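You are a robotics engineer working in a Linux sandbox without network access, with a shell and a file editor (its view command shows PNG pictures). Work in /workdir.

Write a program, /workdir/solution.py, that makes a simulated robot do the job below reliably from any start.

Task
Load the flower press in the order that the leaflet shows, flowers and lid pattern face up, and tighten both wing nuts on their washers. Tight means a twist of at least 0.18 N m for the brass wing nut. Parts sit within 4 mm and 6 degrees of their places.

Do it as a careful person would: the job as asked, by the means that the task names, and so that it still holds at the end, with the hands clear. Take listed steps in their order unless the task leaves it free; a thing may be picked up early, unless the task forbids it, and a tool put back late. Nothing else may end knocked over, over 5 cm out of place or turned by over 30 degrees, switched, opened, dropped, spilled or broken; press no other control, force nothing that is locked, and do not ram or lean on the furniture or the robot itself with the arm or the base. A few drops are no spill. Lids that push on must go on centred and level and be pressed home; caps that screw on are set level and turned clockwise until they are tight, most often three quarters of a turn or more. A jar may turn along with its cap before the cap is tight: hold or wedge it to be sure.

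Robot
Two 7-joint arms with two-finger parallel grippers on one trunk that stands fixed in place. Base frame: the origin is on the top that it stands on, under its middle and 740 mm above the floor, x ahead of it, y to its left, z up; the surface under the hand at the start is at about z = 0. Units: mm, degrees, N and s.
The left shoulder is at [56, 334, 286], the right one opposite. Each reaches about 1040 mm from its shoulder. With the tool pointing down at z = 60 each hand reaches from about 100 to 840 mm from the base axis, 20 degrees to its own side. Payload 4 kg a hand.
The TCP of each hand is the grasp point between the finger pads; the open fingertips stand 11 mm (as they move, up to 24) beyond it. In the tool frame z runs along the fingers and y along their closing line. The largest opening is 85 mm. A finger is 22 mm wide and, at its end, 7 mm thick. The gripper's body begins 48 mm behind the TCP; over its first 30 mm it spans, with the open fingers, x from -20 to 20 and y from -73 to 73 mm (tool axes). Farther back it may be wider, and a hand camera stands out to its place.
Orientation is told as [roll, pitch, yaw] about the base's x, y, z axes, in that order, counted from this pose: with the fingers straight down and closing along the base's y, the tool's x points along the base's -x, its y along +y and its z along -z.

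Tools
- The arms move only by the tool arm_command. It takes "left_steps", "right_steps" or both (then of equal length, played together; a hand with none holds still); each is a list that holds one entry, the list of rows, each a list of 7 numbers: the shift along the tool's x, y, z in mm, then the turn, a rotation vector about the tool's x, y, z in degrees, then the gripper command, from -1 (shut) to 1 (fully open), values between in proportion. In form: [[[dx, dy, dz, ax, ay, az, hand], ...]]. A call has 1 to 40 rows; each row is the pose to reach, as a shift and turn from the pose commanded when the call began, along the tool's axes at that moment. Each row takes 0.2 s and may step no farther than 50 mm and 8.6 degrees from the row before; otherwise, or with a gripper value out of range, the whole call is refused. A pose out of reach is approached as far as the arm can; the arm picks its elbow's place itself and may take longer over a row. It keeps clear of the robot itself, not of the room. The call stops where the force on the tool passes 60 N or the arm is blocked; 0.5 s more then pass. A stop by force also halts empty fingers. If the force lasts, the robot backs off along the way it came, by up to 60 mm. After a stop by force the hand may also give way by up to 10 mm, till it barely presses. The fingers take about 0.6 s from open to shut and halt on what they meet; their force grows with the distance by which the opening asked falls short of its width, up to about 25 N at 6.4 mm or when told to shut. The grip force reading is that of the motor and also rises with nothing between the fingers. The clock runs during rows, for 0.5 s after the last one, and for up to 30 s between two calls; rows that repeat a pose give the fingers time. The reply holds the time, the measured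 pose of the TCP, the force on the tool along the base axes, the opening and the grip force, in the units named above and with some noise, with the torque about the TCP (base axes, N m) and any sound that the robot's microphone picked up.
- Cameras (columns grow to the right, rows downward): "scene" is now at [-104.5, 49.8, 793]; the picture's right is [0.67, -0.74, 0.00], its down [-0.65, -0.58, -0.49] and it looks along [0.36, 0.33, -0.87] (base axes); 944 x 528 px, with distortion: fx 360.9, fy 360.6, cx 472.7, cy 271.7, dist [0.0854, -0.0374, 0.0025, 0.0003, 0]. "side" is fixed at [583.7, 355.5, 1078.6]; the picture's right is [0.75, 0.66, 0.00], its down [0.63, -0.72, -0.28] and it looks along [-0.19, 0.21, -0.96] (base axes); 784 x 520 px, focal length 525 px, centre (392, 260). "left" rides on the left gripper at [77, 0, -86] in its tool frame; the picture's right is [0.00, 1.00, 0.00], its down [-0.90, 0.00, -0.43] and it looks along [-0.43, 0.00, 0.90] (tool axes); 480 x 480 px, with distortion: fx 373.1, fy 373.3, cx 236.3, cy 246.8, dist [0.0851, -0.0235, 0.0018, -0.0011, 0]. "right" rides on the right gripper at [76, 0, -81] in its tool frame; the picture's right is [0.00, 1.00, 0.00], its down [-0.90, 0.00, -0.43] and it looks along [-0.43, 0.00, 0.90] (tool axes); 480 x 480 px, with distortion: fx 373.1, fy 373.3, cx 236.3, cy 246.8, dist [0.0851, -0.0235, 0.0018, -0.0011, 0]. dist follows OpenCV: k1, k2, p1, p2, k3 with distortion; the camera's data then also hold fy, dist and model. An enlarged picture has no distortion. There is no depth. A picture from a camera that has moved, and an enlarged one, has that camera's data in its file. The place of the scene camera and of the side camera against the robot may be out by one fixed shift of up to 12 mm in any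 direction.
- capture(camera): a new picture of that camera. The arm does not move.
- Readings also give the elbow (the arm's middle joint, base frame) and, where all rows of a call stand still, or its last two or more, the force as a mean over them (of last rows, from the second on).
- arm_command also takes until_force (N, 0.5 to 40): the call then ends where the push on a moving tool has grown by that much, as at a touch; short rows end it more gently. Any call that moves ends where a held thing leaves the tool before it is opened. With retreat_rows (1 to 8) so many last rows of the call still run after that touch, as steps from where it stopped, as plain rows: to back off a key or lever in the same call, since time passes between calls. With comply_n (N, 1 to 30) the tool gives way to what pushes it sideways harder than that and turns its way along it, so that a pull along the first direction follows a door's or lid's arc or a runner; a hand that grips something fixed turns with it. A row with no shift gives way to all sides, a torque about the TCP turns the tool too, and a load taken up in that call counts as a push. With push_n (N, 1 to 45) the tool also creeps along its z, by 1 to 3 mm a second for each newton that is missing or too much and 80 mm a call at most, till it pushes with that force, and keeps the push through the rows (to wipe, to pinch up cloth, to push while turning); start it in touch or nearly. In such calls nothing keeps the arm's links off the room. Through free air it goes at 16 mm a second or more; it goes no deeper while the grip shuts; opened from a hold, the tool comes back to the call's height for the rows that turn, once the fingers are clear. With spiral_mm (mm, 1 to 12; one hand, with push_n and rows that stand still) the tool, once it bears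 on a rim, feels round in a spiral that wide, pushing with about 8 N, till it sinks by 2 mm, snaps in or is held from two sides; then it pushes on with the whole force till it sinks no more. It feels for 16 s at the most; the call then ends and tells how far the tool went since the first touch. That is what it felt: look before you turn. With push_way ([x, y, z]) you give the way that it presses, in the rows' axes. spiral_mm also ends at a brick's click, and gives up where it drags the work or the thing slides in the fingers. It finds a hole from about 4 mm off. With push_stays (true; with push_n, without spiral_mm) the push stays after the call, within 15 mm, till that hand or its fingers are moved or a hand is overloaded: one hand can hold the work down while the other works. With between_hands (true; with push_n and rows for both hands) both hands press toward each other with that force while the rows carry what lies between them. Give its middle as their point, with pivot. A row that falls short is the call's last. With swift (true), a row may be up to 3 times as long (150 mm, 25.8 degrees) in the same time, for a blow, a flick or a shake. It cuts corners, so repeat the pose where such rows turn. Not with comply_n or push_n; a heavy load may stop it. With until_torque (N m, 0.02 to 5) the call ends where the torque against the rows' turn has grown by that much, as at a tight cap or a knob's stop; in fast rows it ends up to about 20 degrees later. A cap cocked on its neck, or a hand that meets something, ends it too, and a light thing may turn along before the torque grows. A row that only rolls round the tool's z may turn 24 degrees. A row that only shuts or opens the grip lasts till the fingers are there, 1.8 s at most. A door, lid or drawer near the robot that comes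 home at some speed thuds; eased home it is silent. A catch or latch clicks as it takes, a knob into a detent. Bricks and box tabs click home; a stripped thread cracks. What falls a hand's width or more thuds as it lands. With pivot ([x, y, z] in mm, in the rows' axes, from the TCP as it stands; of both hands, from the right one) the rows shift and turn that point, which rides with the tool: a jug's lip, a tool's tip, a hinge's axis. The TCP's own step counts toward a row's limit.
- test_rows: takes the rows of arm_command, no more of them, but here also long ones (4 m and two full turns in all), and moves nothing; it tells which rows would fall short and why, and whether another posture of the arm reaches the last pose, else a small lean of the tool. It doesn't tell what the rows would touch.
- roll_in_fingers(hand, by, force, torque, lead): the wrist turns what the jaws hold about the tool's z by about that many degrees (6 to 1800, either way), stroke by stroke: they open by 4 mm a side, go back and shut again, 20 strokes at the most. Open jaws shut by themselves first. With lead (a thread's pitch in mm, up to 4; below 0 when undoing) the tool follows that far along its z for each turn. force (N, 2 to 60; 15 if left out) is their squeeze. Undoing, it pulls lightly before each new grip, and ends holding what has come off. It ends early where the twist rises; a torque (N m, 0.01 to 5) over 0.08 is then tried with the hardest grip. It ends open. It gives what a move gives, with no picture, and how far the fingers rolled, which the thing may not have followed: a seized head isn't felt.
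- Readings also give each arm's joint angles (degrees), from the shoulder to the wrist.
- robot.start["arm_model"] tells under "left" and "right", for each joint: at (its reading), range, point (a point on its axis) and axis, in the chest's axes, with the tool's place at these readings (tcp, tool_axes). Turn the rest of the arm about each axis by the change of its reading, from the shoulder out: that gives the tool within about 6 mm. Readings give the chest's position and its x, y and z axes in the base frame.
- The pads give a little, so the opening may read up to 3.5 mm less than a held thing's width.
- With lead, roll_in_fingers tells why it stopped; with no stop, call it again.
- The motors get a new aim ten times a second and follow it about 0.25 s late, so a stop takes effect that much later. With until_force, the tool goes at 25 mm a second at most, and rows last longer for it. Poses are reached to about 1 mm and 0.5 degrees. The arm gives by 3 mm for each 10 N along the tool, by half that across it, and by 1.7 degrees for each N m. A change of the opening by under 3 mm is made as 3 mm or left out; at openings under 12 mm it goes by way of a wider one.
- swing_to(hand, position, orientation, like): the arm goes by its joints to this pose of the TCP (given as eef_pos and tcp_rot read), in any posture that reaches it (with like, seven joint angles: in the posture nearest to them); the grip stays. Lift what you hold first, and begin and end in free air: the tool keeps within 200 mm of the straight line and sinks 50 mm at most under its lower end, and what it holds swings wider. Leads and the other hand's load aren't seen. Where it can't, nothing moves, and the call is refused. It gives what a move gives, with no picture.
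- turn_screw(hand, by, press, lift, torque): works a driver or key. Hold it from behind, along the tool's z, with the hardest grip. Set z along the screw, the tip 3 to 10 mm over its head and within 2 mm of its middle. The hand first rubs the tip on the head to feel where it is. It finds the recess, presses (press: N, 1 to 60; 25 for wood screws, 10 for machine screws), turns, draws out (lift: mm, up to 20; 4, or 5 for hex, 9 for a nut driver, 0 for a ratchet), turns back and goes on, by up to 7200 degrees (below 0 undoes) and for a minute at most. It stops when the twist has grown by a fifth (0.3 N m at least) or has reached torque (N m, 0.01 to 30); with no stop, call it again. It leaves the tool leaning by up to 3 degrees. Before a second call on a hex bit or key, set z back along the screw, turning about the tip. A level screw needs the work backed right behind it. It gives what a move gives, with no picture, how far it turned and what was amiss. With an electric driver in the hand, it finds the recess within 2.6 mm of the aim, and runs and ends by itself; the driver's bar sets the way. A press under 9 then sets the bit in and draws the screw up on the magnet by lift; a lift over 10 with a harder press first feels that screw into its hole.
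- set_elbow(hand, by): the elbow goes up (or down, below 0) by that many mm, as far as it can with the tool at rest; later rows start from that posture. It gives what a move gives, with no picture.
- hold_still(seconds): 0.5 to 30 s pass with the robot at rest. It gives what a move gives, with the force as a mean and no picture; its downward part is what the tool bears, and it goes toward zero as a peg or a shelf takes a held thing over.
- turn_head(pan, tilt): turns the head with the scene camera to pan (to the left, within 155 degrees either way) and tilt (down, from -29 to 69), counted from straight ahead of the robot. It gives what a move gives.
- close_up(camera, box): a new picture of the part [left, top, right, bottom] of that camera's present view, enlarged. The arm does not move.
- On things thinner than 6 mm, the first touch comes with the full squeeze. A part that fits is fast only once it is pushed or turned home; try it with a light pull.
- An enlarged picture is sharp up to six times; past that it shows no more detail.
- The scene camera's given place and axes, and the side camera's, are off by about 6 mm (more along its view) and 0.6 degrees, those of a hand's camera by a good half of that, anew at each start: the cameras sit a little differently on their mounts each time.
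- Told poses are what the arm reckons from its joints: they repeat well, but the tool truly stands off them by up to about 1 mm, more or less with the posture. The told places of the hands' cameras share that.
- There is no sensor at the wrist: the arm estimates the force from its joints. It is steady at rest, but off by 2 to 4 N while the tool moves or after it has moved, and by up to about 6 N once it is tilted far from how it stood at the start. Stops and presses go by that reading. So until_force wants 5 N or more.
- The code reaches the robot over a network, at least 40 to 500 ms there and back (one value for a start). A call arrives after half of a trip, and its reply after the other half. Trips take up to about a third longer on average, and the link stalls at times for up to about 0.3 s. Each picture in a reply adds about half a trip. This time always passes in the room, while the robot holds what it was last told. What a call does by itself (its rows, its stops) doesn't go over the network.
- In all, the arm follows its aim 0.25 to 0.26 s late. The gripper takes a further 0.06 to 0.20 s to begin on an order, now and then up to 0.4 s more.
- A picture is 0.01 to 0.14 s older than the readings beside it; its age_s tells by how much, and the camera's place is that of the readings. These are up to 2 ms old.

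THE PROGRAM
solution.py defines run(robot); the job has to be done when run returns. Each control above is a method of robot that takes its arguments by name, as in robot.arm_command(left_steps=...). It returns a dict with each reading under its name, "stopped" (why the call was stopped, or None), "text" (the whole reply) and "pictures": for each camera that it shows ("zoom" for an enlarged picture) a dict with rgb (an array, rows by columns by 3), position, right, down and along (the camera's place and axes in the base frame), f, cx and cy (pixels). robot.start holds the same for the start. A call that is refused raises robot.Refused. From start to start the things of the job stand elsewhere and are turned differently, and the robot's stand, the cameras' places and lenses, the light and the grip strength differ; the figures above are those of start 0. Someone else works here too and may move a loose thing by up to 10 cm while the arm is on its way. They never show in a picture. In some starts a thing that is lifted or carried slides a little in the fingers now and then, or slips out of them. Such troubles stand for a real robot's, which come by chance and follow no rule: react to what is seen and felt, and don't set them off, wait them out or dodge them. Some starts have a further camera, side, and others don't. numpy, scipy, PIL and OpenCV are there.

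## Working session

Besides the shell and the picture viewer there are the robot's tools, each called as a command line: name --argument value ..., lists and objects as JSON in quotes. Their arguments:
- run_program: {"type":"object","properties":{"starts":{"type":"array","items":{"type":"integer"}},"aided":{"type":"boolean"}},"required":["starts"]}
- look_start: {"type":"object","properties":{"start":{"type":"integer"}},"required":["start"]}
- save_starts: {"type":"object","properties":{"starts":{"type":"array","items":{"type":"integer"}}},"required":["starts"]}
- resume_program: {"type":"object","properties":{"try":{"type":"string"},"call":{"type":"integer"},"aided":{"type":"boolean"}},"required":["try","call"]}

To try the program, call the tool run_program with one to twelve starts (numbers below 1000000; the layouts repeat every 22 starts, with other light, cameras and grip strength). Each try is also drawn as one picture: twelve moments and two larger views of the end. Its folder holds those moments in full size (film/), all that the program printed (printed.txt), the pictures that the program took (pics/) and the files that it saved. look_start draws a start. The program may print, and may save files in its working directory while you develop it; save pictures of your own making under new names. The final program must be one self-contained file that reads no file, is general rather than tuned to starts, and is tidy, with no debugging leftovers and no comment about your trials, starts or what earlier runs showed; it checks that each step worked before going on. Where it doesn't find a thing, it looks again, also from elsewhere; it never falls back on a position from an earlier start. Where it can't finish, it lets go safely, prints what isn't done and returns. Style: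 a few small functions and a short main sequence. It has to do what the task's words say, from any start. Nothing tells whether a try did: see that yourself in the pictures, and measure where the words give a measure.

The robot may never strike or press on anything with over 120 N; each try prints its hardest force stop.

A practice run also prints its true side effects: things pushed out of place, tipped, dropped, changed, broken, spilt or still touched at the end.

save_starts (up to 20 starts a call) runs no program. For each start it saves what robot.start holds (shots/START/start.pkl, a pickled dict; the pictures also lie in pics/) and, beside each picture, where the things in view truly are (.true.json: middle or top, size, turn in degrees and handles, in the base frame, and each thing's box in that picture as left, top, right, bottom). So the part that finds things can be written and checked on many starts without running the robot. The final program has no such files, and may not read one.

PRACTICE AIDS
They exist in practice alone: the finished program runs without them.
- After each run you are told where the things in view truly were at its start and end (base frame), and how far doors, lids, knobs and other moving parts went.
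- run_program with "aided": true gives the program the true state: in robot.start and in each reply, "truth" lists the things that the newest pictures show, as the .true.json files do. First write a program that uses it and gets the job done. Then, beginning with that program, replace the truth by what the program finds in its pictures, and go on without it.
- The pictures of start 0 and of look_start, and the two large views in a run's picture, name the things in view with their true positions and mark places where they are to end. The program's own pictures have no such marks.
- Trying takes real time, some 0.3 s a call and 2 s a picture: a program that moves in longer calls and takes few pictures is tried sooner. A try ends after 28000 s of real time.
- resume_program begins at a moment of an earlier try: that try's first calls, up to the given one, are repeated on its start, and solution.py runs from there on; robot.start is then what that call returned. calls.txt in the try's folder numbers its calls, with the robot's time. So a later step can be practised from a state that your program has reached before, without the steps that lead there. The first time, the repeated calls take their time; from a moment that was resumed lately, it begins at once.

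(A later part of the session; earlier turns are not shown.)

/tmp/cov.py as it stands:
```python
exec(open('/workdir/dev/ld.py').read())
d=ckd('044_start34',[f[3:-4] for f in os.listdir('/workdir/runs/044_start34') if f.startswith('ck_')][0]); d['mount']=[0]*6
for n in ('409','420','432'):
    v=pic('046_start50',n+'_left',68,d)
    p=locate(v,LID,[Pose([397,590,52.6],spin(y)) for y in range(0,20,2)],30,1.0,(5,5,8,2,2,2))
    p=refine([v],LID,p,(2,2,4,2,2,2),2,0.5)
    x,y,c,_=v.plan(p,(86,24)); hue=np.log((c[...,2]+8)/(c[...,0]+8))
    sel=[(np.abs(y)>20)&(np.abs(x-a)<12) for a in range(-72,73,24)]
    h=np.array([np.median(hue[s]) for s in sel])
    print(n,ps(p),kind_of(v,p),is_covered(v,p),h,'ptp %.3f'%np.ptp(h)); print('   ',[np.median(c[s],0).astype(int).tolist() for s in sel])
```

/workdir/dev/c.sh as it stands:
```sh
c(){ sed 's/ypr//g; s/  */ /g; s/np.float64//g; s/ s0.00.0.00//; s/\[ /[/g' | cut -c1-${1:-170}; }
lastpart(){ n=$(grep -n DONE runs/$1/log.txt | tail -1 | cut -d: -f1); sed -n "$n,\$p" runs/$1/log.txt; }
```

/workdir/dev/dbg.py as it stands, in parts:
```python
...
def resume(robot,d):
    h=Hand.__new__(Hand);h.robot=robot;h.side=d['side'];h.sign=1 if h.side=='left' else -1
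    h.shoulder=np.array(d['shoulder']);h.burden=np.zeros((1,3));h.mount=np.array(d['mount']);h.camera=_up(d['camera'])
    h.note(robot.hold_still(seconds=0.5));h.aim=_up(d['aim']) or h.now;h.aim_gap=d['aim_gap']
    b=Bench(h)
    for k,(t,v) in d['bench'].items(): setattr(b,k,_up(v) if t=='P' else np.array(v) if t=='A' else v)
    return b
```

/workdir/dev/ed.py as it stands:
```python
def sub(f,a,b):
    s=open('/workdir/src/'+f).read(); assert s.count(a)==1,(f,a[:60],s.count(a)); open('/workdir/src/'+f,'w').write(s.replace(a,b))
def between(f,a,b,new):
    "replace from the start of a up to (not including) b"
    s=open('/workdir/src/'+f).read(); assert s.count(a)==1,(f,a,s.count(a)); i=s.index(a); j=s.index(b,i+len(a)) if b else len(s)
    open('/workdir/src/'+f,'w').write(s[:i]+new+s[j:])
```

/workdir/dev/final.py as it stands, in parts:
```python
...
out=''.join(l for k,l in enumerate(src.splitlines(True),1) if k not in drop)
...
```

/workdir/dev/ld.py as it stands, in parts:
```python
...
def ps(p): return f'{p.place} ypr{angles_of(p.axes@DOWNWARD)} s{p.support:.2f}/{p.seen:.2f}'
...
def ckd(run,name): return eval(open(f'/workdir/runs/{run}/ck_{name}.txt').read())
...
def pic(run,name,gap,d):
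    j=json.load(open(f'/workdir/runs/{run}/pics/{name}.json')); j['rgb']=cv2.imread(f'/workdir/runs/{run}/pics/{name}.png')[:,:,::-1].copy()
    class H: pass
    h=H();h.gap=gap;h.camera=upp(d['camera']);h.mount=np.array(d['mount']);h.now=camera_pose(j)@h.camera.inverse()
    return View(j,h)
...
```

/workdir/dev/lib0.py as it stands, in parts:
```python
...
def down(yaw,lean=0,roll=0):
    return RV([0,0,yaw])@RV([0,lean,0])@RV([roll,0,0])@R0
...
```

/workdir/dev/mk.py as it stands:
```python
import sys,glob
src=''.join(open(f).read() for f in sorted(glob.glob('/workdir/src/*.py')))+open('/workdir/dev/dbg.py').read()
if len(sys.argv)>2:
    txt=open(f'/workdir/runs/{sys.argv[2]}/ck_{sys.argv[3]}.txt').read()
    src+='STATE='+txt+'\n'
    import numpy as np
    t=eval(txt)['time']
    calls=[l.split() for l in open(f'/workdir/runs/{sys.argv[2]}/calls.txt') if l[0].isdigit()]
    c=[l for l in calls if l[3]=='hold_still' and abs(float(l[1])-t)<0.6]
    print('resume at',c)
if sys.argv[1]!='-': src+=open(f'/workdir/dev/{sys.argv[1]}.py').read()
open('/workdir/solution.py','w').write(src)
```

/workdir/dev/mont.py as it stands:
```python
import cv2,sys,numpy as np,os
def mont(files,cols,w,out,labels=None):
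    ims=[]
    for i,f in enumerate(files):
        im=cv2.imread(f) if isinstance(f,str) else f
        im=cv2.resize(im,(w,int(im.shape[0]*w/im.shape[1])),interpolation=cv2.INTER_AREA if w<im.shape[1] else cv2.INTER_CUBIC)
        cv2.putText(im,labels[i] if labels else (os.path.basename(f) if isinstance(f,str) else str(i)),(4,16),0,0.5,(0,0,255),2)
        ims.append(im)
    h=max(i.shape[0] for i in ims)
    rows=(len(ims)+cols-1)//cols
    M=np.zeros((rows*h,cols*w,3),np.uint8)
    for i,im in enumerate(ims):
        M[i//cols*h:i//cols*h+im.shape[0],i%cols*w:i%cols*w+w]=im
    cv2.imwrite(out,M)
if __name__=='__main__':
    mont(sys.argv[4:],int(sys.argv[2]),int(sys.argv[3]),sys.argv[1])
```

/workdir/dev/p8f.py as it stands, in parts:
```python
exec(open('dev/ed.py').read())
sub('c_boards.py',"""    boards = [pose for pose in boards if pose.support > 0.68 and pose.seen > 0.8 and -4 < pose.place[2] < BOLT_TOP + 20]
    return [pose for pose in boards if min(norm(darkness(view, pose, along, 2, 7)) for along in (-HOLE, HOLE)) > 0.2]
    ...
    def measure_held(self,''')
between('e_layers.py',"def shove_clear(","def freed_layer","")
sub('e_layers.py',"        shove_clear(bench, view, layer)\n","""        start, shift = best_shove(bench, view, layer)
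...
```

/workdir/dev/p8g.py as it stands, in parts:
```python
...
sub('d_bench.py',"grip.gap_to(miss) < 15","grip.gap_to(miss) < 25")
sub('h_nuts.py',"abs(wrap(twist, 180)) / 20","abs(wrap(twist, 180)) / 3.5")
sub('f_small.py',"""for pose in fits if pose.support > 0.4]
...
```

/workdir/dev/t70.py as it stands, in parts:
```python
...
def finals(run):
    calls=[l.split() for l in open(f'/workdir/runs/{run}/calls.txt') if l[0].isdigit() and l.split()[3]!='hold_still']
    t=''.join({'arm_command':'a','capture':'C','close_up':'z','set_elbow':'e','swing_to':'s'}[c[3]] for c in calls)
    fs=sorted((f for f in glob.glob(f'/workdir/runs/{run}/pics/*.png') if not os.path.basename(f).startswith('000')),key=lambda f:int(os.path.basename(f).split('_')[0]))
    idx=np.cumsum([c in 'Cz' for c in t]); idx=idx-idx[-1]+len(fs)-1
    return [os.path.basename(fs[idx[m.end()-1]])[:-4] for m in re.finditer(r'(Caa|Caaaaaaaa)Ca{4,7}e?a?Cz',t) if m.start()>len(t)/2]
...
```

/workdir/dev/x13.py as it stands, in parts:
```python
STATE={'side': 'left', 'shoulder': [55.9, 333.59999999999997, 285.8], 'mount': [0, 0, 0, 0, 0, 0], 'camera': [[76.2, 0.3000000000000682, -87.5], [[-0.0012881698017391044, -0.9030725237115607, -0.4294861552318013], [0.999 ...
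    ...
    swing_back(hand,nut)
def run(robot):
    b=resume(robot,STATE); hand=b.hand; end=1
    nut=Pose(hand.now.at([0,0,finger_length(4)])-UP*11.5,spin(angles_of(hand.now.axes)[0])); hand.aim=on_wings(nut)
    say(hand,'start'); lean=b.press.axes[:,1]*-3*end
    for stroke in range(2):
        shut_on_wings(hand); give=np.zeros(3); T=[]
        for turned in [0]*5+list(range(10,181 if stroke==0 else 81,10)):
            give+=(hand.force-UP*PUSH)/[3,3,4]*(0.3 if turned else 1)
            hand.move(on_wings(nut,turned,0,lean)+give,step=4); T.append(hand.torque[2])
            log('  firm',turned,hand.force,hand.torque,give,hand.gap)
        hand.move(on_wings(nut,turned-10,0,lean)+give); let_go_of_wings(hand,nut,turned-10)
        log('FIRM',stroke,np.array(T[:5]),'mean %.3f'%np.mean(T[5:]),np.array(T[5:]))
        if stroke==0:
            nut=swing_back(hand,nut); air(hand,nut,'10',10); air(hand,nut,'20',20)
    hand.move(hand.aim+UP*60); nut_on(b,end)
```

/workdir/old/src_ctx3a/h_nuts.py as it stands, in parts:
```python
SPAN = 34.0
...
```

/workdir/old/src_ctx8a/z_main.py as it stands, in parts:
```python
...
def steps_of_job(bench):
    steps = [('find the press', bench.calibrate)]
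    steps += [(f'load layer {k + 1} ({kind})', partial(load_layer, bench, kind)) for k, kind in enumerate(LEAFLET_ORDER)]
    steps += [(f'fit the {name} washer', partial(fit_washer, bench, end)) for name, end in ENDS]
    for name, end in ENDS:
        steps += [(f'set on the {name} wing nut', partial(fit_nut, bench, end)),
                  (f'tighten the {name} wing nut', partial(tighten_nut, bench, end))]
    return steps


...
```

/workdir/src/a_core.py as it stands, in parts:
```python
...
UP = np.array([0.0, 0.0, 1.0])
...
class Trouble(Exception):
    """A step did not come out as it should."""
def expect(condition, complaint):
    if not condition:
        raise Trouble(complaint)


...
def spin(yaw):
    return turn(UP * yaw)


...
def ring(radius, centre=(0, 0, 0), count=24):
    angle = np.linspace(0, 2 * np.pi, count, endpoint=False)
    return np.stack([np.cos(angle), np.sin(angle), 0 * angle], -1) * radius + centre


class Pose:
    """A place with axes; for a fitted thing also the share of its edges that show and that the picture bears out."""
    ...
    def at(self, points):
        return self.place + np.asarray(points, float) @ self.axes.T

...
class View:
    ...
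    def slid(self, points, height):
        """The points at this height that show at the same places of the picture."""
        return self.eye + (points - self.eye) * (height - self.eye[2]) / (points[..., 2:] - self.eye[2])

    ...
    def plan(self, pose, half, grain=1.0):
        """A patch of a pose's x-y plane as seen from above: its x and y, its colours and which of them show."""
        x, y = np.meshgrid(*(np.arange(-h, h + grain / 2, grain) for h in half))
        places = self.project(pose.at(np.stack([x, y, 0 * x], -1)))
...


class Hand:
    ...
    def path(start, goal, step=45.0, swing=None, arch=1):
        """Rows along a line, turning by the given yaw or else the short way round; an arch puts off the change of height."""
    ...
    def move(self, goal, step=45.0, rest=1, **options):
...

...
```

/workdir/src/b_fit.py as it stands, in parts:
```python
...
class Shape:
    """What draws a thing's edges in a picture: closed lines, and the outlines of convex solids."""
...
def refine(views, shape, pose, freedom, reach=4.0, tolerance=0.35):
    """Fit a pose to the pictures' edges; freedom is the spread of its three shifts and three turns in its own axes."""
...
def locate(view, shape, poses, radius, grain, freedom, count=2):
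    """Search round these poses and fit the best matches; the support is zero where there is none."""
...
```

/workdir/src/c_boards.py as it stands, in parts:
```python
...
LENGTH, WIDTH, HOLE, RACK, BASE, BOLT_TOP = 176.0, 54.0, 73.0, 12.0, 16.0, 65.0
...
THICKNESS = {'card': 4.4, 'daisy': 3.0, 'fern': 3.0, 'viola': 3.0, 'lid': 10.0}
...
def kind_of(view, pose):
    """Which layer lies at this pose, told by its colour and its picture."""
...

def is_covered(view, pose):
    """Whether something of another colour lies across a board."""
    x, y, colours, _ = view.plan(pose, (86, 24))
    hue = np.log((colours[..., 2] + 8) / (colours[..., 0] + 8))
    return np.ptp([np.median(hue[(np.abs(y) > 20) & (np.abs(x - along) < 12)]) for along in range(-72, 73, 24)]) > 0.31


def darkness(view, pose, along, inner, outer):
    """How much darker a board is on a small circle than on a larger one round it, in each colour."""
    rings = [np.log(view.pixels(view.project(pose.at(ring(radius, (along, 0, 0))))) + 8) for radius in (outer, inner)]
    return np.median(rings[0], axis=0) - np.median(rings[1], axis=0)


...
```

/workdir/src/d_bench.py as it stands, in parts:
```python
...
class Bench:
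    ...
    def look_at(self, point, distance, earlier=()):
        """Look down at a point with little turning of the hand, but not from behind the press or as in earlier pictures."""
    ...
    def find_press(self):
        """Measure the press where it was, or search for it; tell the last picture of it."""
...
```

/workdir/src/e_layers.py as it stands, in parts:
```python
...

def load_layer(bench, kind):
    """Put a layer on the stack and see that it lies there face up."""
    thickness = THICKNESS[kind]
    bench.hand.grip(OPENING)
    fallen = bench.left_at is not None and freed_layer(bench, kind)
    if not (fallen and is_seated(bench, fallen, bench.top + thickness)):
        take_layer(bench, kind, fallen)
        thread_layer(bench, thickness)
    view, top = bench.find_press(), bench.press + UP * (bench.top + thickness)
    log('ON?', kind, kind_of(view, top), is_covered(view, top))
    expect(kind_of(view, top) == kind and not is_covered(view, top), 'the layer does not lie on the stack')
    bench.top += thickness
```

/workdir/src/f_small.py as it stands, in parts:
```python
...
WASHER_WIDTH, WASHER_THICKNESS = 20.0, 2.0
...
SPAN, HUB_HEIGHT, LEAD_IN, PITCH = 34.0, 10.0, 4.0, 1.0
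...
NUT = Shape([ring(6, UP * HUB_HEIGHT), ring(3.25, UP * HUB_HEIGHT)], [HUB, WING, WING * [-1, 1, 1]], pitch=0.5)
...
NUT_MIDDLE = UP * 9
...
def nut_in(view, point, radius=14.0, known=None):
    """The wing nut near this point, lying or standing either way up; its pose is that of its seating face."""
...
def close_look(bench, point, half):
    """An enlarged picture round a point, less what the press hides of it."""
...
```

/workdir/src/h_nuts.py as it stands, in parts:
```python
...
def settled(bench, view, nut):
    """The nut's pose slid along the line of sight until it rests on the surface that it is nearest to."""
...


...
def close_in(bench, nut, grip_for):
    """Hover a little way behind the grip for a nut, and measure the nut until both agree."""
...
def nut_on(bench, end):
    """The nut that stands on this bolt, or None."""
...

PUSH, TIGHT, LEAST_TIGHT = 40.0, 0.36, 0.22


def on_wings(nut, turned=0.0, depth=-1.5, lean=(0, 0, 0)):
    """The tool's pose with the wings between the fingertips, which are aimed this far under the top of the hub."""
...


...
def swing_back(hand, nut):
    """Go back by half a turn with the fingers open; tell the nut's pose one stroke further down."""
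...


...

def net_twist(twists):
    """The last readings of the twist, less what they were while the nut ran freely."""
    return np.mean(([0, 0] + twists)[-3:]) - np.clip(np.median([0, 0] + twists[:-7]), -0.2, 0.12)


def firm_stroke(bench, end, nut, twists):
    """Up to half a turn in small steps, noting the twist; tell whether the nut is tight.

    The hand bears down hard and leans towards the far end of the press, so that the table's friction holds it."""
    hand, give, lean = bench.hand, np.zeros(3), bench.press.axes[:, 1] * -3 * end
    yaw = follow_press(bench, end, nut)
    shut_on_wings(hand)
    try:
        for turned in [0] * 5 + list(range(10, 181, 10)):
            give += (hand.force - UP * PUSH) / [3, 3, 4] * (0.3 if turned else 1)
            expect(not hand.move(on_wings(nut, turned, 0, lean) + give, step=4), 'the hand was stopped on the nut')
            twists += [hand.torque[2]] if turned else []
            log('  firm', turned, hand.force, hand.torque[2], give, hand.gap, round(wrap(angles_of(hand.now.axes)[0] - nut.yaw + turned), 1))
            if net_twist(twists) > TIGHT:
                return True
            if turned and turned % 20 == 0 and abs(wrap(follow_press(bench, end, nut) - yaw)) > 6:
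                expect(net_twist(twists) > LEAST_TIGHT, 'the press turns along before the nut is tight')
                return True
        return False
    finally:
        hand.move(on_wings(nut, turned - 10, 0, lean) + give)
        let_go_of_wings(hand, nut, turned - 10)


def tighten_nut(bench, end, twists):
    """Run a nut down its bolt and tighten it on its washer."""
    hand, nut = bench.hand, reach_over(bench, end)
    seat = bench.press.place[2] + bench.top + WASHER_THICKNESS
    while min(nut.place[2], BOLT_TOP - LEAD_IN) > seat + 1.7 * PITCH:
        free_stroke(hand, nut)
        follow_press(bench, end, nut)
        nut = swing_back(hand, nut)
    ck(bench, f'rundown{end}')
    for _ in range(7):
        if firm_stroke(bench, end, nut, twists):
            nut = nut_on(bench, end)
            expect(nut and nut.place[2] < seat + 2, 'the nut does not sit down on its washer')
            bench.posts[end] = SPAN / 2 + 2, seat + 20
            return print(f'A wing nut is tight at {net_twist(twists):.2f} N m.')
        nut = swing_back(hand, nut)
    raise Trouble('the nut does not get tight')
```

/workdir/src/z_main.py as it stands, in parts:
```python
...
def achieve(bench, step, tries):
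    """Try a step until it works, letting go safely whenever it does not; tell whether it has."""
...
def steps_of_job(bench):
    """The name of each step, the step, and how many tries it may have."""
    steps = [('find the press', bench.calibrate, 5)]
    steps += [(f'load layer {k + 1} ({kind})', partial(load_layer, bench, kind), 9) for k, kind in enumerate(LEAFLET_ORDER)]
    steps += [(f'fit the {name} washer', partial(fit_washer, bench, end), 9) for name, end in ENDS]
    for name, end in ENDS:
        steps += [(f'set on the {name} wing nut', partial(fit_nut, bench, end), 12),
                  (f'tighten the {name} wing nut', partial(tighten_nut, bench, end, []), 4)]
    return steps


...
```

```bash
cd /workdir && cat > /tmp/e1.py <<'EOF'
exec(open('/workdir/dev/ed.py').read())
sub('h_nuts.py',"PUSH, TIGHT, LEAST_TIGHT = 40.0, 0.36, 0.22\n","PUSH, TIGHT, LEAST_TIGHT = 40.0, 0.35, 0.24\nBOLT_TIP = Shape([ring(2)], pitch=0.3)\n")
between('h_nuts.py','def net_twist(twists):','def firm_stroke(','''def idle_twists(hand, nut):
    """What the twist reads while the open fingers turn on nothing; this offset differs from posture to posture."""
    twists = []
    for turned in range(10, 121, 10):
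        hand.move(on_wings(nut, turned), step=4)
        twists.append(hand.torque[2])
    swing_back(hand, nut)
    log('IDLE', np.array(twists))
    return twists


def net_twist(twists, count):
    """The mean of so many last readings of the twist, less what they were before the nut came down."""
    return np.mean(twists[-count:]) - np.median(twists[:-7])


''')
sub('h_nuts.py','"""Up to half a turn in small steps, noting the twist; tell whether the nut is tight.','"""Up to half a turn in small steps, noting the twist; tell the twist if the nut has got tight.')
sub('h_nuts.py','''            if net_twist(twists) > TIGHT:
                return True
''','''            if net_twist(twists, 4) > TIGHT:
                return net_twist(twists, 4)
''')
sub('h_nuts.py','''                expect(net_twist(twists) > LEAST_TIGHT, 'the press turns along before the nut is tight')
                return True
        return False
''','''                expect(net_twist(twists, 2) > LEAST_TIGHT, 'the press turns along before the nut is tight')
                return net_twist(twists, 2)
        return None
''')
sub('h_nuts.py','def tighten_nut(bench, end, twists):','''def gap_under(bench, close, nut):
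    """How far a nut on a bolt stands over its washer, told by where the bolt's tip shows in its hub."""
    hub = close.slid(refine([close], NUT, nut, np.ones(6), 1.0, 0.25).at(UP * HUB_HEIGHT), BOLT_TOP)
    tip = locate(close, BOLT_TIP, [Pose(hub)], 1.5, 0.1, (0.5, 0.5, 0, 0, 0, 0))
    expect(tip.support > 0.5, 'the bolt does not show in the nut')
    slant = (hub - close.eye)[:2] / (close.eye - hub)[2]
    over_tip = (hub - tip.place)[:2] @ slant / (slant @ slant)
    log('GAP %.2f tip %.2f' % (BOLT_TOP + over_tip - HUB_HEIGHT - WASHER_THICKNESS - bench.top, tip.support))
    return BOLT_TOP + over_tip - HUB_HEIGHT - WASHER_THICKNESS - bench.top


def tighten_nut(bench, end):''')
between('h_nuts.py',"    for _ in range(7):\n        if firm_stroke(","        nut = swing_back(hand, nut)\n    raise Trouble('the nut does not get tight')",'''    twists = idle_twists(hand, nut)
    for _ in range(7):
        twist = firm_stroke(bench, end, nut, twists)
        if twist:
            nut = nut_on(bench, end)
            expect(nut and gap_under(bench, close_look(bench, nut.at(NUT_MIDDLE), 26), nut) < 0.4,
                   'the nut does not sit down on its washer')
            bench.posts[end] = SPAN / 2 + 2, seat + 20
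            return print(f'A wing nut is tight at {twist:.2f} N m.')
''')
sub('z_main.py','partial(tighten_nut, bench, end, [])','partial(tighten_nut, bench, end)')
between('c_boards.py','def is_covered(view, pose):','def darkness(','''def is_covered(view, pose):
    """Whether something of another colour lies across a board; brown that the light washes out does not count."""
    x, y, colours, _ = view.plan(pose, (86, 24))
    parts = [colours[(np.abs(y) > 20) & (np.abs(x - along) < 12)] for along in range(-72, 73, 24)]
    red, _, blue = np.array([np.median(part, axis=0) for part in parts]).T
    hues = np.log((blue + 8) / (red + 8))
    return bool(np.any((hues > hues.min() + 0.31) & ((red < 245) | (blue > 235))))


''')
between('e_layers.py',"    view, top = bench.find_press(), bench.press + UP * (bench.top + thickness)","    bench.top += thickness",'''    expect(is_on_top(bench, kind), 'the layer does not lie on the stack')
''')
sub('e_layers.py','def load_layer(bench, kind):','''def is_on_top(bench, kind):
    """Whether a layer of this kind lies face up on the stack, as seen from close by or else from elsewhere."""
    def shows(view):
        top = bench.press + UP * (bench.top + THICKNESS[kind])
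        log('ON?', kind, kind_of(view, top), is_covered(view, top))
        return kind_of(view, top) == kind and not is_covered(view, top)

    view = bench.find_press()
    return shows(view) or shows(bench.look_at(bench.press.place + UP * bench.top, 330, [view]))


def load_layer(bench, kind):''')
EOF
python /tmp/e1.py && python dev/final.py /tmp/sol.py && grep -n "ON?" runs/0{39,4[0-5]}_start*/log.txt | grep -v "NUT\|WASHER" | awk '{k=$2" "$3" "$4; c[k]++} END{for(k in c) print c[k],k}' | sort -k2 | head -30; grep -n "^ON?.*True" runs/0{39,4[0-5]}_start*/log.txt | head
cat > dev/t72.py <<'EOF'
exec(open('/workdir/dev/t70.py').read().split("if __name__")[0])
class B: top=52.6
from multiprocessing import Pool
def log(*a): LAST[:]=a
LAST=[]
def job(run):
    d=ckd(run,'rundown1'); out=[]
    for n in finals(run):
        v=pic(run,n,45,d); guess=v.slid(v.eye+v.axes@np.append((np.array(v.rgb.shape[:2])/2-v.centre)/v.focal,1),64)
        nut=nut_in(v,guess,6); gap_under(B,v,nut); out.append(LAST[0][4:]+' z%.1f'%nut.place[2])
    return run+' '+' | '.join(out)
runs=[os.path.basename(r) for p in sys.argv[1:] for r in sorted(glob.glob(f'/workdir/runs/{p}_start*')) if os.path.exists(r+'/ck_rundown1.txt')]
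with Pool(2) as p:
    for o in p.imap(job,runs): print(o)
for run,n in (('046_start44','787_zoom'),('046_start44','610_zoom'),('048_start44','852_zoom')):
    v=pic(run,n,45,d0); guess=v.slid(v.eye+v.axes@np.append((np.array(v.rgb.shape[:2])/2-v.centre)/v.focal,1),64)
    gap_under(B,v,nut_in(v,guess,6)); print(run,n,LAST)
EOF
python dev/t72.py 043 044; python /tmp/cov.py | grep ptp
```

```text
undefined set() unused {'__add__', '__matmul__', '__init__'}
unused attrs set()
1587 lines, longest 130 over 130: 0
29 card card 
173 card card False
4 card lid False
8 daisy daisy 
44 daisy daisy False
7 fern fern 
44 fern fern False
7 lid lid 
40 lid lid False
7 viola viola 
44 viola viola False
043_start22 0.09 tip 1.00 z54.7 | 0.05 tip 1.00 z54.7
043_start23 0.10 tip 1.00 z55.0 | 0.09 tip 0.95 z55.1
043_start24 0.12 tip 1.00 z54.7 | 0.07 tip 0.98 z54.9
043_start25 0.08 tip 1.00 z54.6 | 0.00 tip 0.93 z54.1
043_start26 -0.01 tip 1.00 z55.0 | 0.03 tip 1.00 z55.7
043_start27 0.07 tip 1.00 z55.5 | 0.02 tip 1.00 z54.7
043_start28 0.10 tip 1.00 z55.3 | 0.06 tip 0.98 z55.6
043_start30 0.09 tip 1.00 z55.1 | 0.08 tip 1.00 z55.3
043_start31 0.03 tip 0.98 z54.0 | 0.05 tip 0.95 z54.4
043_start32 0.00 tip 1.00 z54.9 | 0.06 tip 1.00 z55.3
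043_start33 0.11 tip 1.00 z55.7 | 0.05 tip 0.95 z55.2
044_start125 0.07 tip 1.00 z55.3 | 0.06 tip 0.95 z54.9
044_start34 0.09 tip 0.95 z55.5 | 0.06 tip 1.00 z55.2
044_start35 0.11 tip 1.00 z55.3 | 0.05 tip 0.95 z55.2
044_start36 0.10 tip 1.00 z54.8 | -0.02 tip 0.83 z54.8
044_start39 0.08 tip 0.95 z54.4 | 0.08 tip 0.98 z54.7
044_start40 0.08 tip 1.00 z54.8 | 0.04 tip 0.93 z54.9
044_start41 -0.01 tip 0.98 z54.1 | 0.03 tip 1.00 z54.9
044_start42 0.03 tip 1.00 z54.6 | 0.02 tip 1.00 z54.6
044_start43 0.08 tip 1.00 z54.9 | 0.07 tip 1.00 z55.2
044_start51 0.08 tip 1.00 z54.9 | 0.05 tip 1.00 z54.7
044_start53 0.03 tip 1.00 z56.0 | 0.03 tip 0.98 z55.1
044_start60 0.01 tip 1.00 z54.9 | 0.03 tip 1.00 z55.3
046_start44 787_zoom ['GAP 1.06 tip 1.00']
046_start44 610_zoom ['GAP 0.09 tip 0.98']
048_start44 852_zoom ['GAP 0.44 tip 1.00']
409 [396.33 589.9   49.79] ypr[12.58 -0.45  1.87] s0.84/1.00 lid False [-0.57 -0.6  -0.57 -0.48 -0.39 -0.25 -0.25] ptp 0.345
420 [396.27 589.87  49.76] ypr[12.72 -0.04  2.86] s0.78/1.00 lid False [-0.56 -0.58 -0.52 -0.42 -0.29 -0.15 -0.15] ptp 0.436
432 [396.41 589.99  49.56] ypr[12.55 -0.33  1.97] s0.80/1.00 lid False [-0.57 -0.58 -0.56 -0.5  -0.42 -0.3  -0.3 ] ptp 0.282
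```

```bash
cd /workdir && grep -c "^ON? card lid" runs/0{39,4[0-5]}_start*/log.txt | grep -v ":0"; python - <<'EOF'
exec(open('/workdir/dev/ed.py').read())
sub('h_nuts.py','26), nut) < 0.4,','26), nut) < 0.3,')
s=open('/workdir/dev/x13.py').read().split('\n')[0]
import pickle
open('/workdir/dev/x14.py','w').write(s+'''
def run(robot):
    b=resume(robot,STATE); hand=b.hand
    hand.move(hand.aim+UP*60)
    b.find_press(); b.posts[-1]=19,75
    print(achieve(b,partial(tighten_nut,b,1),4))
    log('AGAIN on the tight nut')
    print(achieve(b,partial(tighten_nut,b,1),4))
''')
EOF
python dev/mk.py x14
```

```text
runs/040_start2/log.txt:4
```

resume_program --try "046_start44" --call 715

```text
start 44: the program ran to its end; ended at 1231 s after 244 calls; force stops 0; side effects: none; picture: runs/049_start44/film.png
truly, at the start (base frame, mm): flower press base middle [422.0, 599.0, 33.0], turned 111.0 degrees; corrugated card layer middle [643.0, 649.0, 14.0], turned -176.0 degrees; blue daisy blotter middle [178.0, 503.0, 14.0], turned 175.0 degrees; corrugated card layer middle [185.0, 586.0, 14.0], turned 175.0 degrees; cream fern blotter middle [648.0, 566.0, 14.0], turned -176.0 degrees; corrugated card layer middle [653.0, 483.0, 14.0], turned -176.0 degrees; pink viola blotter middle [192.0, 669.0, 14.0], turned 175.0 degrees; corrugated card layer middle [172.0, 421.0, 14.0], turned 175.0 degrees; wooden press lid middle [658.0, 401.0, 17.0], turned -176.0 degrees; steel washer middle [457.0, 403.0, 16.0], turned 170.0 degrees; steel washer middle [408.0, 411.0, 16.0], turned 170.0 degrees; brass wing nut middle [350.0, 379.0, 6.0], turned -67.0 degrees; brass wing nut middle [342.0, 650.0, 6.0], turned 93.0 degrees; flower press leaflet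 middle [451.0, 210.0, 133.0], turned 173.0 degrees; pressing block middle [290.0, -200.0, 18.0], turned 20.0 degrees; white tray middle [580.0, -35.0, 12.0], turned 0.0 degrees
truly, at the end (base frame, mm): flower press base middle [418.0, 600.0, 33.0], turned 107.0 degrees; corrugated card layer middle [418.0, 600.0, 25.0], turned 107.0 degrees; blue daisy blotter middle [419.0, 600.0, 22.0], turned -72.0 degrees; corrugated card layer middle [418.0, 600.0, 41.0], turned -72.0 degrees; cream fern blotter middle [418.0, 600.0, 29.0], turned 108.0 degrees; corrugated card layer middle [418.0, 600.0, 18.0], turned -73.0 degrees; pink viola blotter middle [418.0, 600.0, 37.0], turned -72.0 degrees; corrugated card layer middle [418.0, 600.0, 33.0], turned -72.0 degrees; wooden press lid middle [418.0, 600.0, 48.0], turned 108.0 degrees; steel washer middle [397.0, 669.0, 54.0], turned 165.0 degrees; steel washer middle [440.0, 531.0, 54.0], turned -175.0 degrees; brass wing nut middle [396.0, 670.0, 64.0], turned -165.0 degrees; brass wing nut middle [440.0, 530.0, 64.0], turned -151.0 degrees; ribbed drying rack middle [182.0, 545.0, 6.0], turned 175.0 degrees; hardware block middle [433.0, 409.0, 8.0], turned 168.0 degrees; flower press leaflet middle [451.0, 210.0, 133.0], turned 173.0 degrees
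A wing nut is tight at 0.37 N m.
True
Trying again: the fingers have not shut on the wings.
Trying again: the fingers have not shut on the wings.
Trying again: the fingers have not shut on the wings.
Trying again: the fingers have not shut on the wings.
False
```

```bash
cd /workdir && python dev/final.py > /dev/null; . dev/c.sh; grep -v "  firm" runs/049_start44/log.txt | c 200 | head -60; grep "  firm" runs/049_start44/log.txt | awk '{for(i=1;i<=NF;i++) if($i ~ /\]$/){printf "%s:%s ", $2, $(i+1); break}}'; echo; cd runs/049_start44/pics; ls | grep png | tail -30 | tr '\n' ' '; python /workdir/dev/mont.py /workdir/view/a.png 4 330 $(ls | grep png | sort -V | tail -8)
```

```text
top [420.96 601.79 52.6 ] [109.23 0. 0. ] s0.99/1.00
top [421.07 601.94 52.6 ] [109.27 0. 0. ] s0.99/1.00
NUT ON? [397.22 670.35 55.78] [75.03 0.1 0.58] s0.96/1.00 [0.25 -0.5 -2.22]
over [395.8 671.19 56.29] [-105.05 -0.08 -0.15] s0.94/1.00
IDLE [0.27 0.39 0.32 0.16 0.35 0.27 0.34 0.35 0.3 0.2 0.12 0.17]
 lid -0.3 0.95 0.37
 lid 0.2 0.99 0.25
 lid -0.0 1.0 0.35
 lid -0.0 1.0 0.48
 lid -0.1 1.0 0.53
 lid -0.0 1.0 0.59
 lid -0.2 0.99 0.62
 lid 0.0 1.0 0.6
 lid -0.1 1.0 0.61
 lid 0.2 0.9 0.6
 lid -1.0 0.96 0.39
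 lid 0.3 0.99 0.25
 lid -0.1 1.0 0.36
 lid -0.0 1.0 0.48
 lid -0.1 1.0 0.53
 lid -0.0 1.0 0.59
 lid -0.1 1.0 0.61
 lid 0.1 1.0 0.59
 lid -0.1 1.0 0.6
 lid 0.2 0.92 0.59
 lid -0.3 0.96 0.4
 lid -0.2 0.99 0.26
 lid -0.1 1.0 0.36
 lid -0.2 1.0 0.48
top [419.04 602.37 52.6 ] [107.8 0. 0. ] s1.00/1.00
NUT ON? [396.86 671.61 54.77] [14.26 0.29 0.41] s0.93/1.00 [0.13 -0.26 -3.23]
GAP 0.06 tip 1.00
AGAIN on the tight nut
top [419.03 602.37 52.6 ] [107.83 0. 0. ] s1.00/1.00
NUT ON? [396.85 671.41 54.87] [14.27 0.24 0.44] s0.95/1.00 [0.18 -0.46 -3.13]
over [395.63 670.37 48.91] [14.28 17.66 -0.13] s0.70/1.00
IDLE [0.25 0.17 0.25 0.21 0.25 0.36 0.23 0.17 0.28 0.34 0.32 0.13]
 lid -0.0 0.98 0.44
TROUBLE the fingers have not shut on the wings 1111.5 None
top [419.2 602.43 52.6 ] [107.9 0. 0. ] s1.00/1.00
NUT ON? [396.82 671.54 54.94] [14.32 0.3 0.46] s0.96/1.00 [0.05 -0.35 -3.06]
over [395.59 669.86 48.74] [14.45 17.88 0.26] s0.67/1.00
IDLE [0.36 0.3 0.31 0.31 0.33 0.31 0.39 0.4 0.25 0.26 0.36 0.34]
 lid -0.0 0.96 0.45
TROUBLE the fingers have not shut on the wings 1150.4 None
top [419.04 601.9 52.6 ] [107.89 0. 0. ] s1.00/1.00
NUT ON? [396.82 671.02 55.07] [14.32 0.29 0.45] s0.95/1.00 [0.2 -0.36 -2.93]
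over [395.68 669.93 48.94] [14.45 17.73 0.27] s0.69/1.00
IDLE [0.23 0.14 0.23 0.24 0.25 0.29 0.38 0.28 0.34 0.32 0.43 0.34]
 lid -0.1 0.99 0.46
TROUBLE the fingers have not shut on the wings 1189.5 None
top [419.12 601.59 52.6 ] [107.84 0. 0. ] s1.00/1.00
NUT ON? [396.8 670.66 55. ] [14.37 0.34 0.4 ] s0.96/1.00 [0.04 -0.41 -3. ]
over [395.54 669.49 49.08] [14.4 17.82 -0.04] s0.69/1.00
IDLE [0.29 0.16 0.28 0.32 0.3 0.15 0.23 0.36 0.3 0.27 0.21 0.38]
 lid -0.0 0.97 0.45
TROUBLE the fingers have not shut on the wings 1228.7 None
0:0.33 0:0.36 0:0.36 0:0.34 0:0.37 10:0.28 20:0.27 30:0.36 40:0.33 50:0.25 60:0.25 70:0.32 80:0.31 90:0.37 100:0.36 110:0.36 120:0.31 130:0.34 140:0.19 150:0.35 160:0.42 170:0.33 180:0.28 0:0.34 0:0.33 0:0.33 0:0.35 0:0.32 10:0.46 20:0.41 30:0.44 40:0.37 50:0.36 60:0.29 70:0.37 80:0.31 90:0.38 100:0.24 110:0.36 120:0.44 130:0.4 140:0.35 150:0.43 160:0.32 170:0.31 180:0.25 0:0.29 0:0.3 0:0.28 0:0.29 0:0.3 10:0.37 20:0.48 30:0.65 40:0.64 50:0.71 60:0.6 70:0.83 
867_left.png 870_left.png 873_left.png 879_left.png 888_left.png 891_left.png 894_left.png 901_left.png 902_zoom.png 903_left.png 904_zoom.png 906_left.png 907_zoom.png 911_left.png 912_zoom.png 931_left.png 936_left.png 937_zoom.png 940_left.png 941_zoom.png 959_left.png 964_left.png 965_zoom.png 969_left.png 970_zoom.png 988_left.png 993_left.png 994_zoom.png 997_left.png 998_zoom.png 
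```

View /workdir/view/a.png

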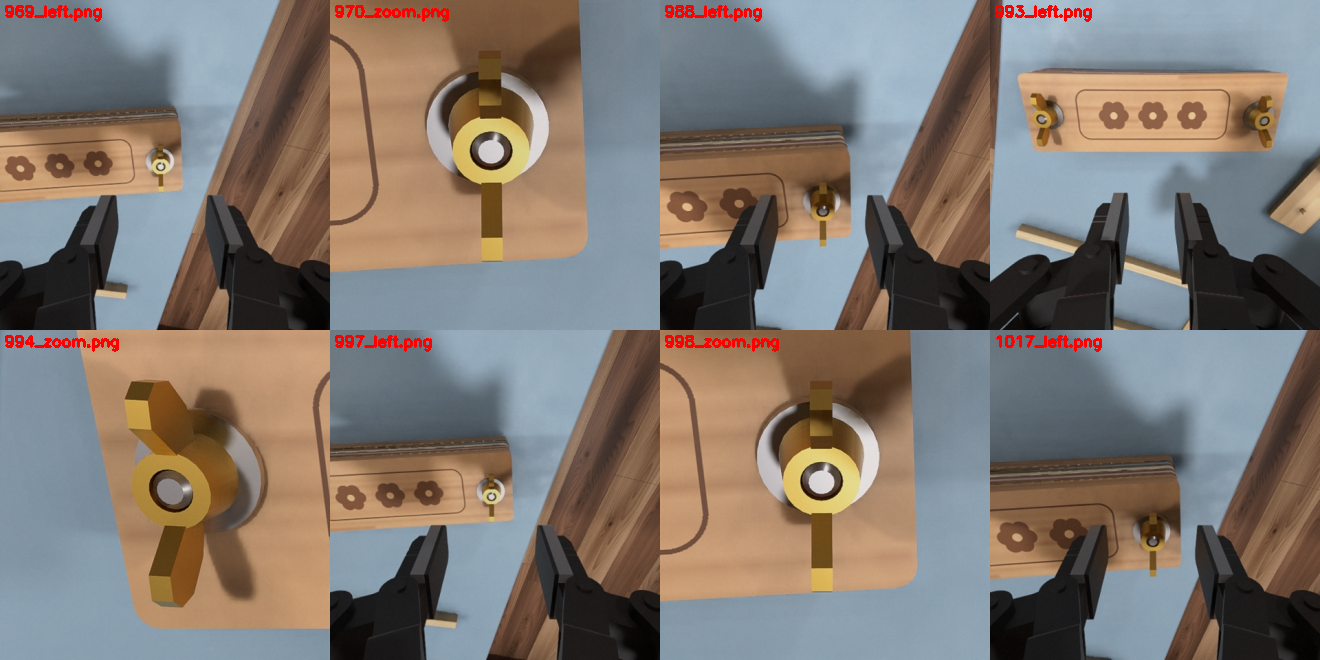

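```bash
cd /workdir && . dev/c.sh; grep -h "^over" runs/04[345]_start*/log.txt | c | awk '{print $4,$6,$7,$8}' | tr -d '[]' | tr '\n' ';' | cut -c1-1800; echo; sed -n '/^def reach_over/,/^def shut_on/p' src/h_nuts.py; sed -n '/^def measure_nut/,/^def close_in/p' src/h_nuts.py; sed -n '/^def nut_in/,/^def note_deck/p' src/f_small.py; cat > /tmp/t.py <<'EOF'
exec(open('/workdir/dev/ld.py').read())
d=eval(open('/workdir/dev/x13.py').read().split('\n')[0][6:])
for n in ('912','941','970','998'):
    v=pic('049_start44',n+'_zoom',45,d); k=Pose([396.85,671.2,54.9],spin(14.3))
    print(n,ps(refine([v],NUT,k,(2,2,2,2,2,4),2.5,0.25)),'|',ps(nut_in(v,k.at(NUT_MIDDLE),6,k)))
EOF
python /tmp/t.py | c
```

```text
60.88 0.41 -0.31 s0.95/1.00;61.23 0.19 -0.3 ;61.38 0.24 0.22 s0.96/1.00;61.14 0.24 0.27 s0.95/1.00;61.12 0.2 0.15 s0.95/1.00;60.99 0.29 0.15 s0.97/1.00;60.4 -90.25 0.23 -0.33;60.78 0.36 -0.21 s0.96/1.00;61.43 0.58 -0.22 s0.95/1.00;61.49 0.69 -0.53 s0.96/1.00;61.45 0.38 -0.16 s0.95/1.00;61.05 0.3 -0.18 s0.96/1.00;61.08 0.41 0.24 s0.95/1.00;61.41 0.4 0.28 s0.96/1.00;61.37 0.05 0.03 s0.97/1.00;61.35 0.27 0.06 s0.95/1.00;61.04 0.41 0.01 s0.95/1.00;60.89 0.35 -0.42 s0.97/1.00;60.97 -0.01 0.02 s0.95/1.00;61.49 0.22 0. ;61.53 0.27 0.01 s0.95/1.00;61.47 0.38 0.01 s0.96/1.00;60.74 0.08 -0.03 s0.94/1.00;61.55 0.12 0.07 s0.96/1.00;61.44 0.52 -0.07 s0.96/1.00;61.01 0.35 -0.06 s0.97/1.00;61.43 0.31 -0.24 s0.93/1.00;61.27 0.25 -0.22 s0.92/1.00;61.36 0.09 -0.19 s0.95/1.00;61.4 -93.61 0.02 -0.31;61.21 0.23 0.01 s0.95/1.00;61.04 0.07 0.02 s0.96/1.00;61.22 0.22 0.41 s0.96/1.00;61.11 0.02 0.16 s0.98/1.00;60.83 0.3 -0.05 s0.96/1.00;61.01 0.34 -0.08 s0.95/1.00;60.94 0.2 -0.29 s0.95/1.00;60.89 0.15 -0.25 s0.96/1.00;61.45 0.35 0.06 s0.96/1.00;61.62 0.31 0.04 s0.96/1.00;61.03 0.19 -0. ;61.12 -0.27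 -0.03 s0.95/1.00;61.37 0.15 0.07 s0.97/1.00;61.32 0.32 0.15 s0.95/1.00;60.88 0.13 0.1 ;60.77 0.02 0.03 s0.96/1.00;60.92 0.42 -0. ;61.23 0.17 -0.29 s0.96/1.00;61.19 0.4 -0.14 s0.95/1.00;61.34 0.25 -0.06 s0.96/1.00;61.22 0.27 0.04 s0.96/1.00;61.24 0.17 0.01 s0.96/1.00;60.87 0.29 -0.11 s0.94/1.00;61.02 0.2 0.61 s0.96/1.00;

def reach_over(bench, end):
    """Measure the nut on a bolt from close by, and bring the open fingers round it with half a turn to go."""
    hand, nut = bench.hand, nut_on(bench, end)
    expect(nut, 'there is no nut on the bolt')
    flip = max((0, 180), key=lambda flip: min(hand.ease(on_wings(nut, flip + turned)) for turned in range(0, 181, 15)))
    nut = nut.turned(UP * flip)
    hand.grip(SPAN + 11)
    hand.travel(on_wings(nut) + UP * 45)
    nut = refine([close_look(bench, nut.at(NUT_MIDDLE), 26)], NUT, nut, (2, 2, 2, 2, 2, 4), 2.5, 0.25)
    log('over', ps(nut))
    expect(nut.support > 0.6, 'the nut is not where it was')
    nut = Pose(nut.place, spin(nut.yaw))
    hand.sink(on_wings(nut))
    return nut


def shut_on_wings(hand):
def measure_nut(bench, nut):
    """The loose nut near this pose, seen from where the hand is."""
    close = close_look(bench, nut.at(NUT_MIDDLE), 32)
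    seen = nut_in(close, nut.at(NUT_MIDDLE), 12, nut)
    log('nut', ps(seen))
    if seen.support < 0.8:
        save(close, 'nutbad', guess=_pl(nut))
    expect(seen.support > 0.6, 'the nut is not where it was')
    return settled(bench, close, seen if seen.axes[:, 0] @ nut.axes[:, 0] > 0 else seen.turned(UP * 180))


def close_in(bench, nut, grip_for):
def nut_in(view, point, radius=14.0, known=None):
    """The wing nut near this point, lying or standing either way up; its pose is that of its seating face."""
    rough = [known] if known else []
    for tilt, count in ((95, 2), (117, 1), (0, 1), (180, 1)):
        poses = [Pose(point, spin(yaw) @ turn([tilt, 0, 0])) @ Pose(-NUT_MIDDLE)
                 for yaw in np.arange(30) * (12 if tilt % 180 else 6)]
        found = seek(view, NUT, poses, radius + 9 * (tilt > 0), 0.5)[:count]
        rough += found + [pose.turned([-18, 0, 0]) for pose in found[:1] if tilt == 95]
    fits = [refine([view], NUT, pose, (4, 4, 4, 6, 6, 6), 2.5, 0.4) for pose in rough]
    fits = [refine([view], NUT, pose, (4, 4, 4, 6, 6, 6), 1.0, 0.25) for pose in fits + rough if pose.support > 0.4]
    fits = [pose for pose in fits if abs(pose.at(NUT_MIDDLE)[2] - point[2]) < 18]
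    return max(fits + [Pose(point)], key=lambda pose: pose.support * min(pose.seen + 0.4, 1))


def note_deck(bench, view):
912 [395.73 670.32 48.66] [14.27 17.66 -0.15] s0.70/1.00 | [394.34 669.97 54.97] [14.37 0.02 -0.26] s0.95/1.00
941 [395.83 669.91 48.67] [14.44 17.88 0.25] s0.68/1.00 | [394.46 669.51 54.92] [14.41 0.01 -0.24] s0.94/1.00
970 [395.72 669.71 48.95] [14.45 17.73 0.26] s0.68/1.00 | [394.33 669.32 55.23] [14.42 0.03 -0.25] s0.95/1.00
998 [404.62 674.65 35.66] [7.19 0.21 5.11] s0.31/1.00 | [394.34 669.06 54.98] [14.45 0.04 -0.22] s0.94/1.00
```

```bash
cd /workdir && python - <<'EOF'
exec(open('/workdir/dev/ed.py').read())
between('h_nuts.py','def measure_nut(bench, nut):','def close_in(','''def nut_near(bench, nut):
    """An enlarged picture from where the hand is, and the nut in it near this pose and the same way round."""
    close = close_look(bench, nut.at(NUT_MIDDLE), 32)
    seen = nut_in(close, nut.at(NUT_MIDDLE), 12, nut)
    log('nut', ps(seen))
    expect(seen.support > 0.6, 'the nut is not where it was')
    return close, seen if seen.axes[:, 0] @ nut.axes[:, 0] > 0 else seen.turned(UP * 180)


def measure_nut(bench, nut):
    """The nut that rests on a surface near this pose."""
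    return settled(bench, *nut_near(bench, nut))


''')
between('h_nuts.py',"    nut = refine([close_look(bench, nut.at(NUT_MIDDLE), 26)], NUT","    nut = Pose(nut.place, spin(nut.yaw))\n    hand.sink",'''    _, nut = nut_near(bench, nut)
    log('over', ps(nut))
    expect(nut.tilt < 8, 'the nut does not stand on the bolt')
''')
between('h_nuts.py','def gap_under(bench, close, nut):',"    tip = locate(close, BOLT_TIP",'''def gap_under(bench, nut):
    """How far a nut on a bolt stands over its washer, told by where the bolt's tip shows in its hub."""
    close, nut = nut_near(bench, nut)
    hub = close.slid(nut.at(UP * HUB_HEIGHT), BOLT_TOP)
''')
sub('h_nuts.py','''            expect(nut and gap_under(bench, close_look(bench, nut.at(NUT_MIDDLE), 26), nut) < 0.3,
                   'the nut does not sit down on its washer')''','''            expect(nut and gap_under(bench, nut) < 0.3, 'the nut does not sit down on its washer')''')
EOF
python dev/final.py /tmp/sol.py; python dev/mk.py x14
```

```text
undefined set() unused {'__matmul__', '__init__', '__add__'}
unused attrs set()
1592 lines, longest 130 over 130: 0
```

resume_program --try "046_start44" --call 715

```text
start 44: the program ran to its end; ended at 1138 s after 175 calls; force stops 0; side effects: none; picture: runs/050_start44/film.png
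truly, at the start (base frame, mm): flower press base middle [422.0, 599.0, 33.0], turned 111.0 degrees; corrugated card layer middle [643.0, 649.0, 14.0], turned -176.0 degrees; blue daisy blotter middle [178.0, 503.0, 14.0], turned 175.0 degrees; corrugated card layer middle [185.0, 586.0, 14.0], turned 175.0 degrees; cream fern blotter middle [648.0, 566.0, 14.0], turned -176.0 degrees; corrugated card layer middle [653.0, 483.0, 14.0], turned -176.0 degrees; pink viola blotter middle [192.0, 669.0, 14.0], turned 175.0 degrees; corrugated card layer middle [172.0, 421.0, 14.0], turned 175.0 degrees; wooden press lid middle [658.0, 401.0, 17.0], turned -176.0 degrees; steel washer middle [457.0, 403.0, 16.0], turned 170.0 degrees; steel washer middle [408.0, 411.0, 16.0], turned 170.0 degrees; brass wing nut middle [350.0, 379.0, 6.0], turned -67.0 degrees; brass wing nut middle [342.0, 650.0, 6.0], turned 93.0 degrees; flower press leaflet middle [451.0, 210.0, 133.0], turned 173.0 degrees; pressing block middle [290.0, -200.0, 18.0], turned 20.0 degrees; white tray middle [580.0, -35.0, 12.0], turned 0.0 degrees
truly, at the end (base frame, mm): flower press base middle [416.0, 600.0, 33.0], turned 107.0 degrees; corrugated card layer middle [416.0, 599.0, 25.0], turned 107.0 degrees; blue daisy blotter middle [417.0, 600.0, 22.0], turned -73.0 degrees; corrugated card layer middle [417.0, 600.0, 41.0], turned -73.0 degrees; cream fern blotter middle [417.0, 599.0, 29.0], turned 107.0 degrees; corrugated card layer middle [416.0, 600.0, 18.0], turned -73.0 degrees; pink viola blotter middle [417.0, 600.0, 37.0], turned -73.0 degrees; corrugated card layer middle [417.0, 600.0, 33.0], turned -73.0 degrees; wooden press lid middle [417.0, 600.0, 48.0], turned 107.0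 degrees; steel washer middle [395.0, 669.0, 54.0], turned 163.0 degrees; steel washer middle [438.0, 530.0, 54.0], turned -176.0 degrees; brass wing nut middle [395.0, 670.0, 64.0], turned 174.0 degrees; brass wing nut middle [438.0, 530.0, 64.0], turned -152.0 degrees; hardware block middle [433.0, 409.0, 8.0], turned 168.0 degrees; ribbed drying rack middle [182.0, 545.0, 6.0], turned 175.0 degrees; flower press leaflet middle [451.0, 210.0, 133.0], turned 173.0 degrees
A wing nut is tight at 0.36 N m.
True
A wing nut is tight at 0.38 N m.
True
```

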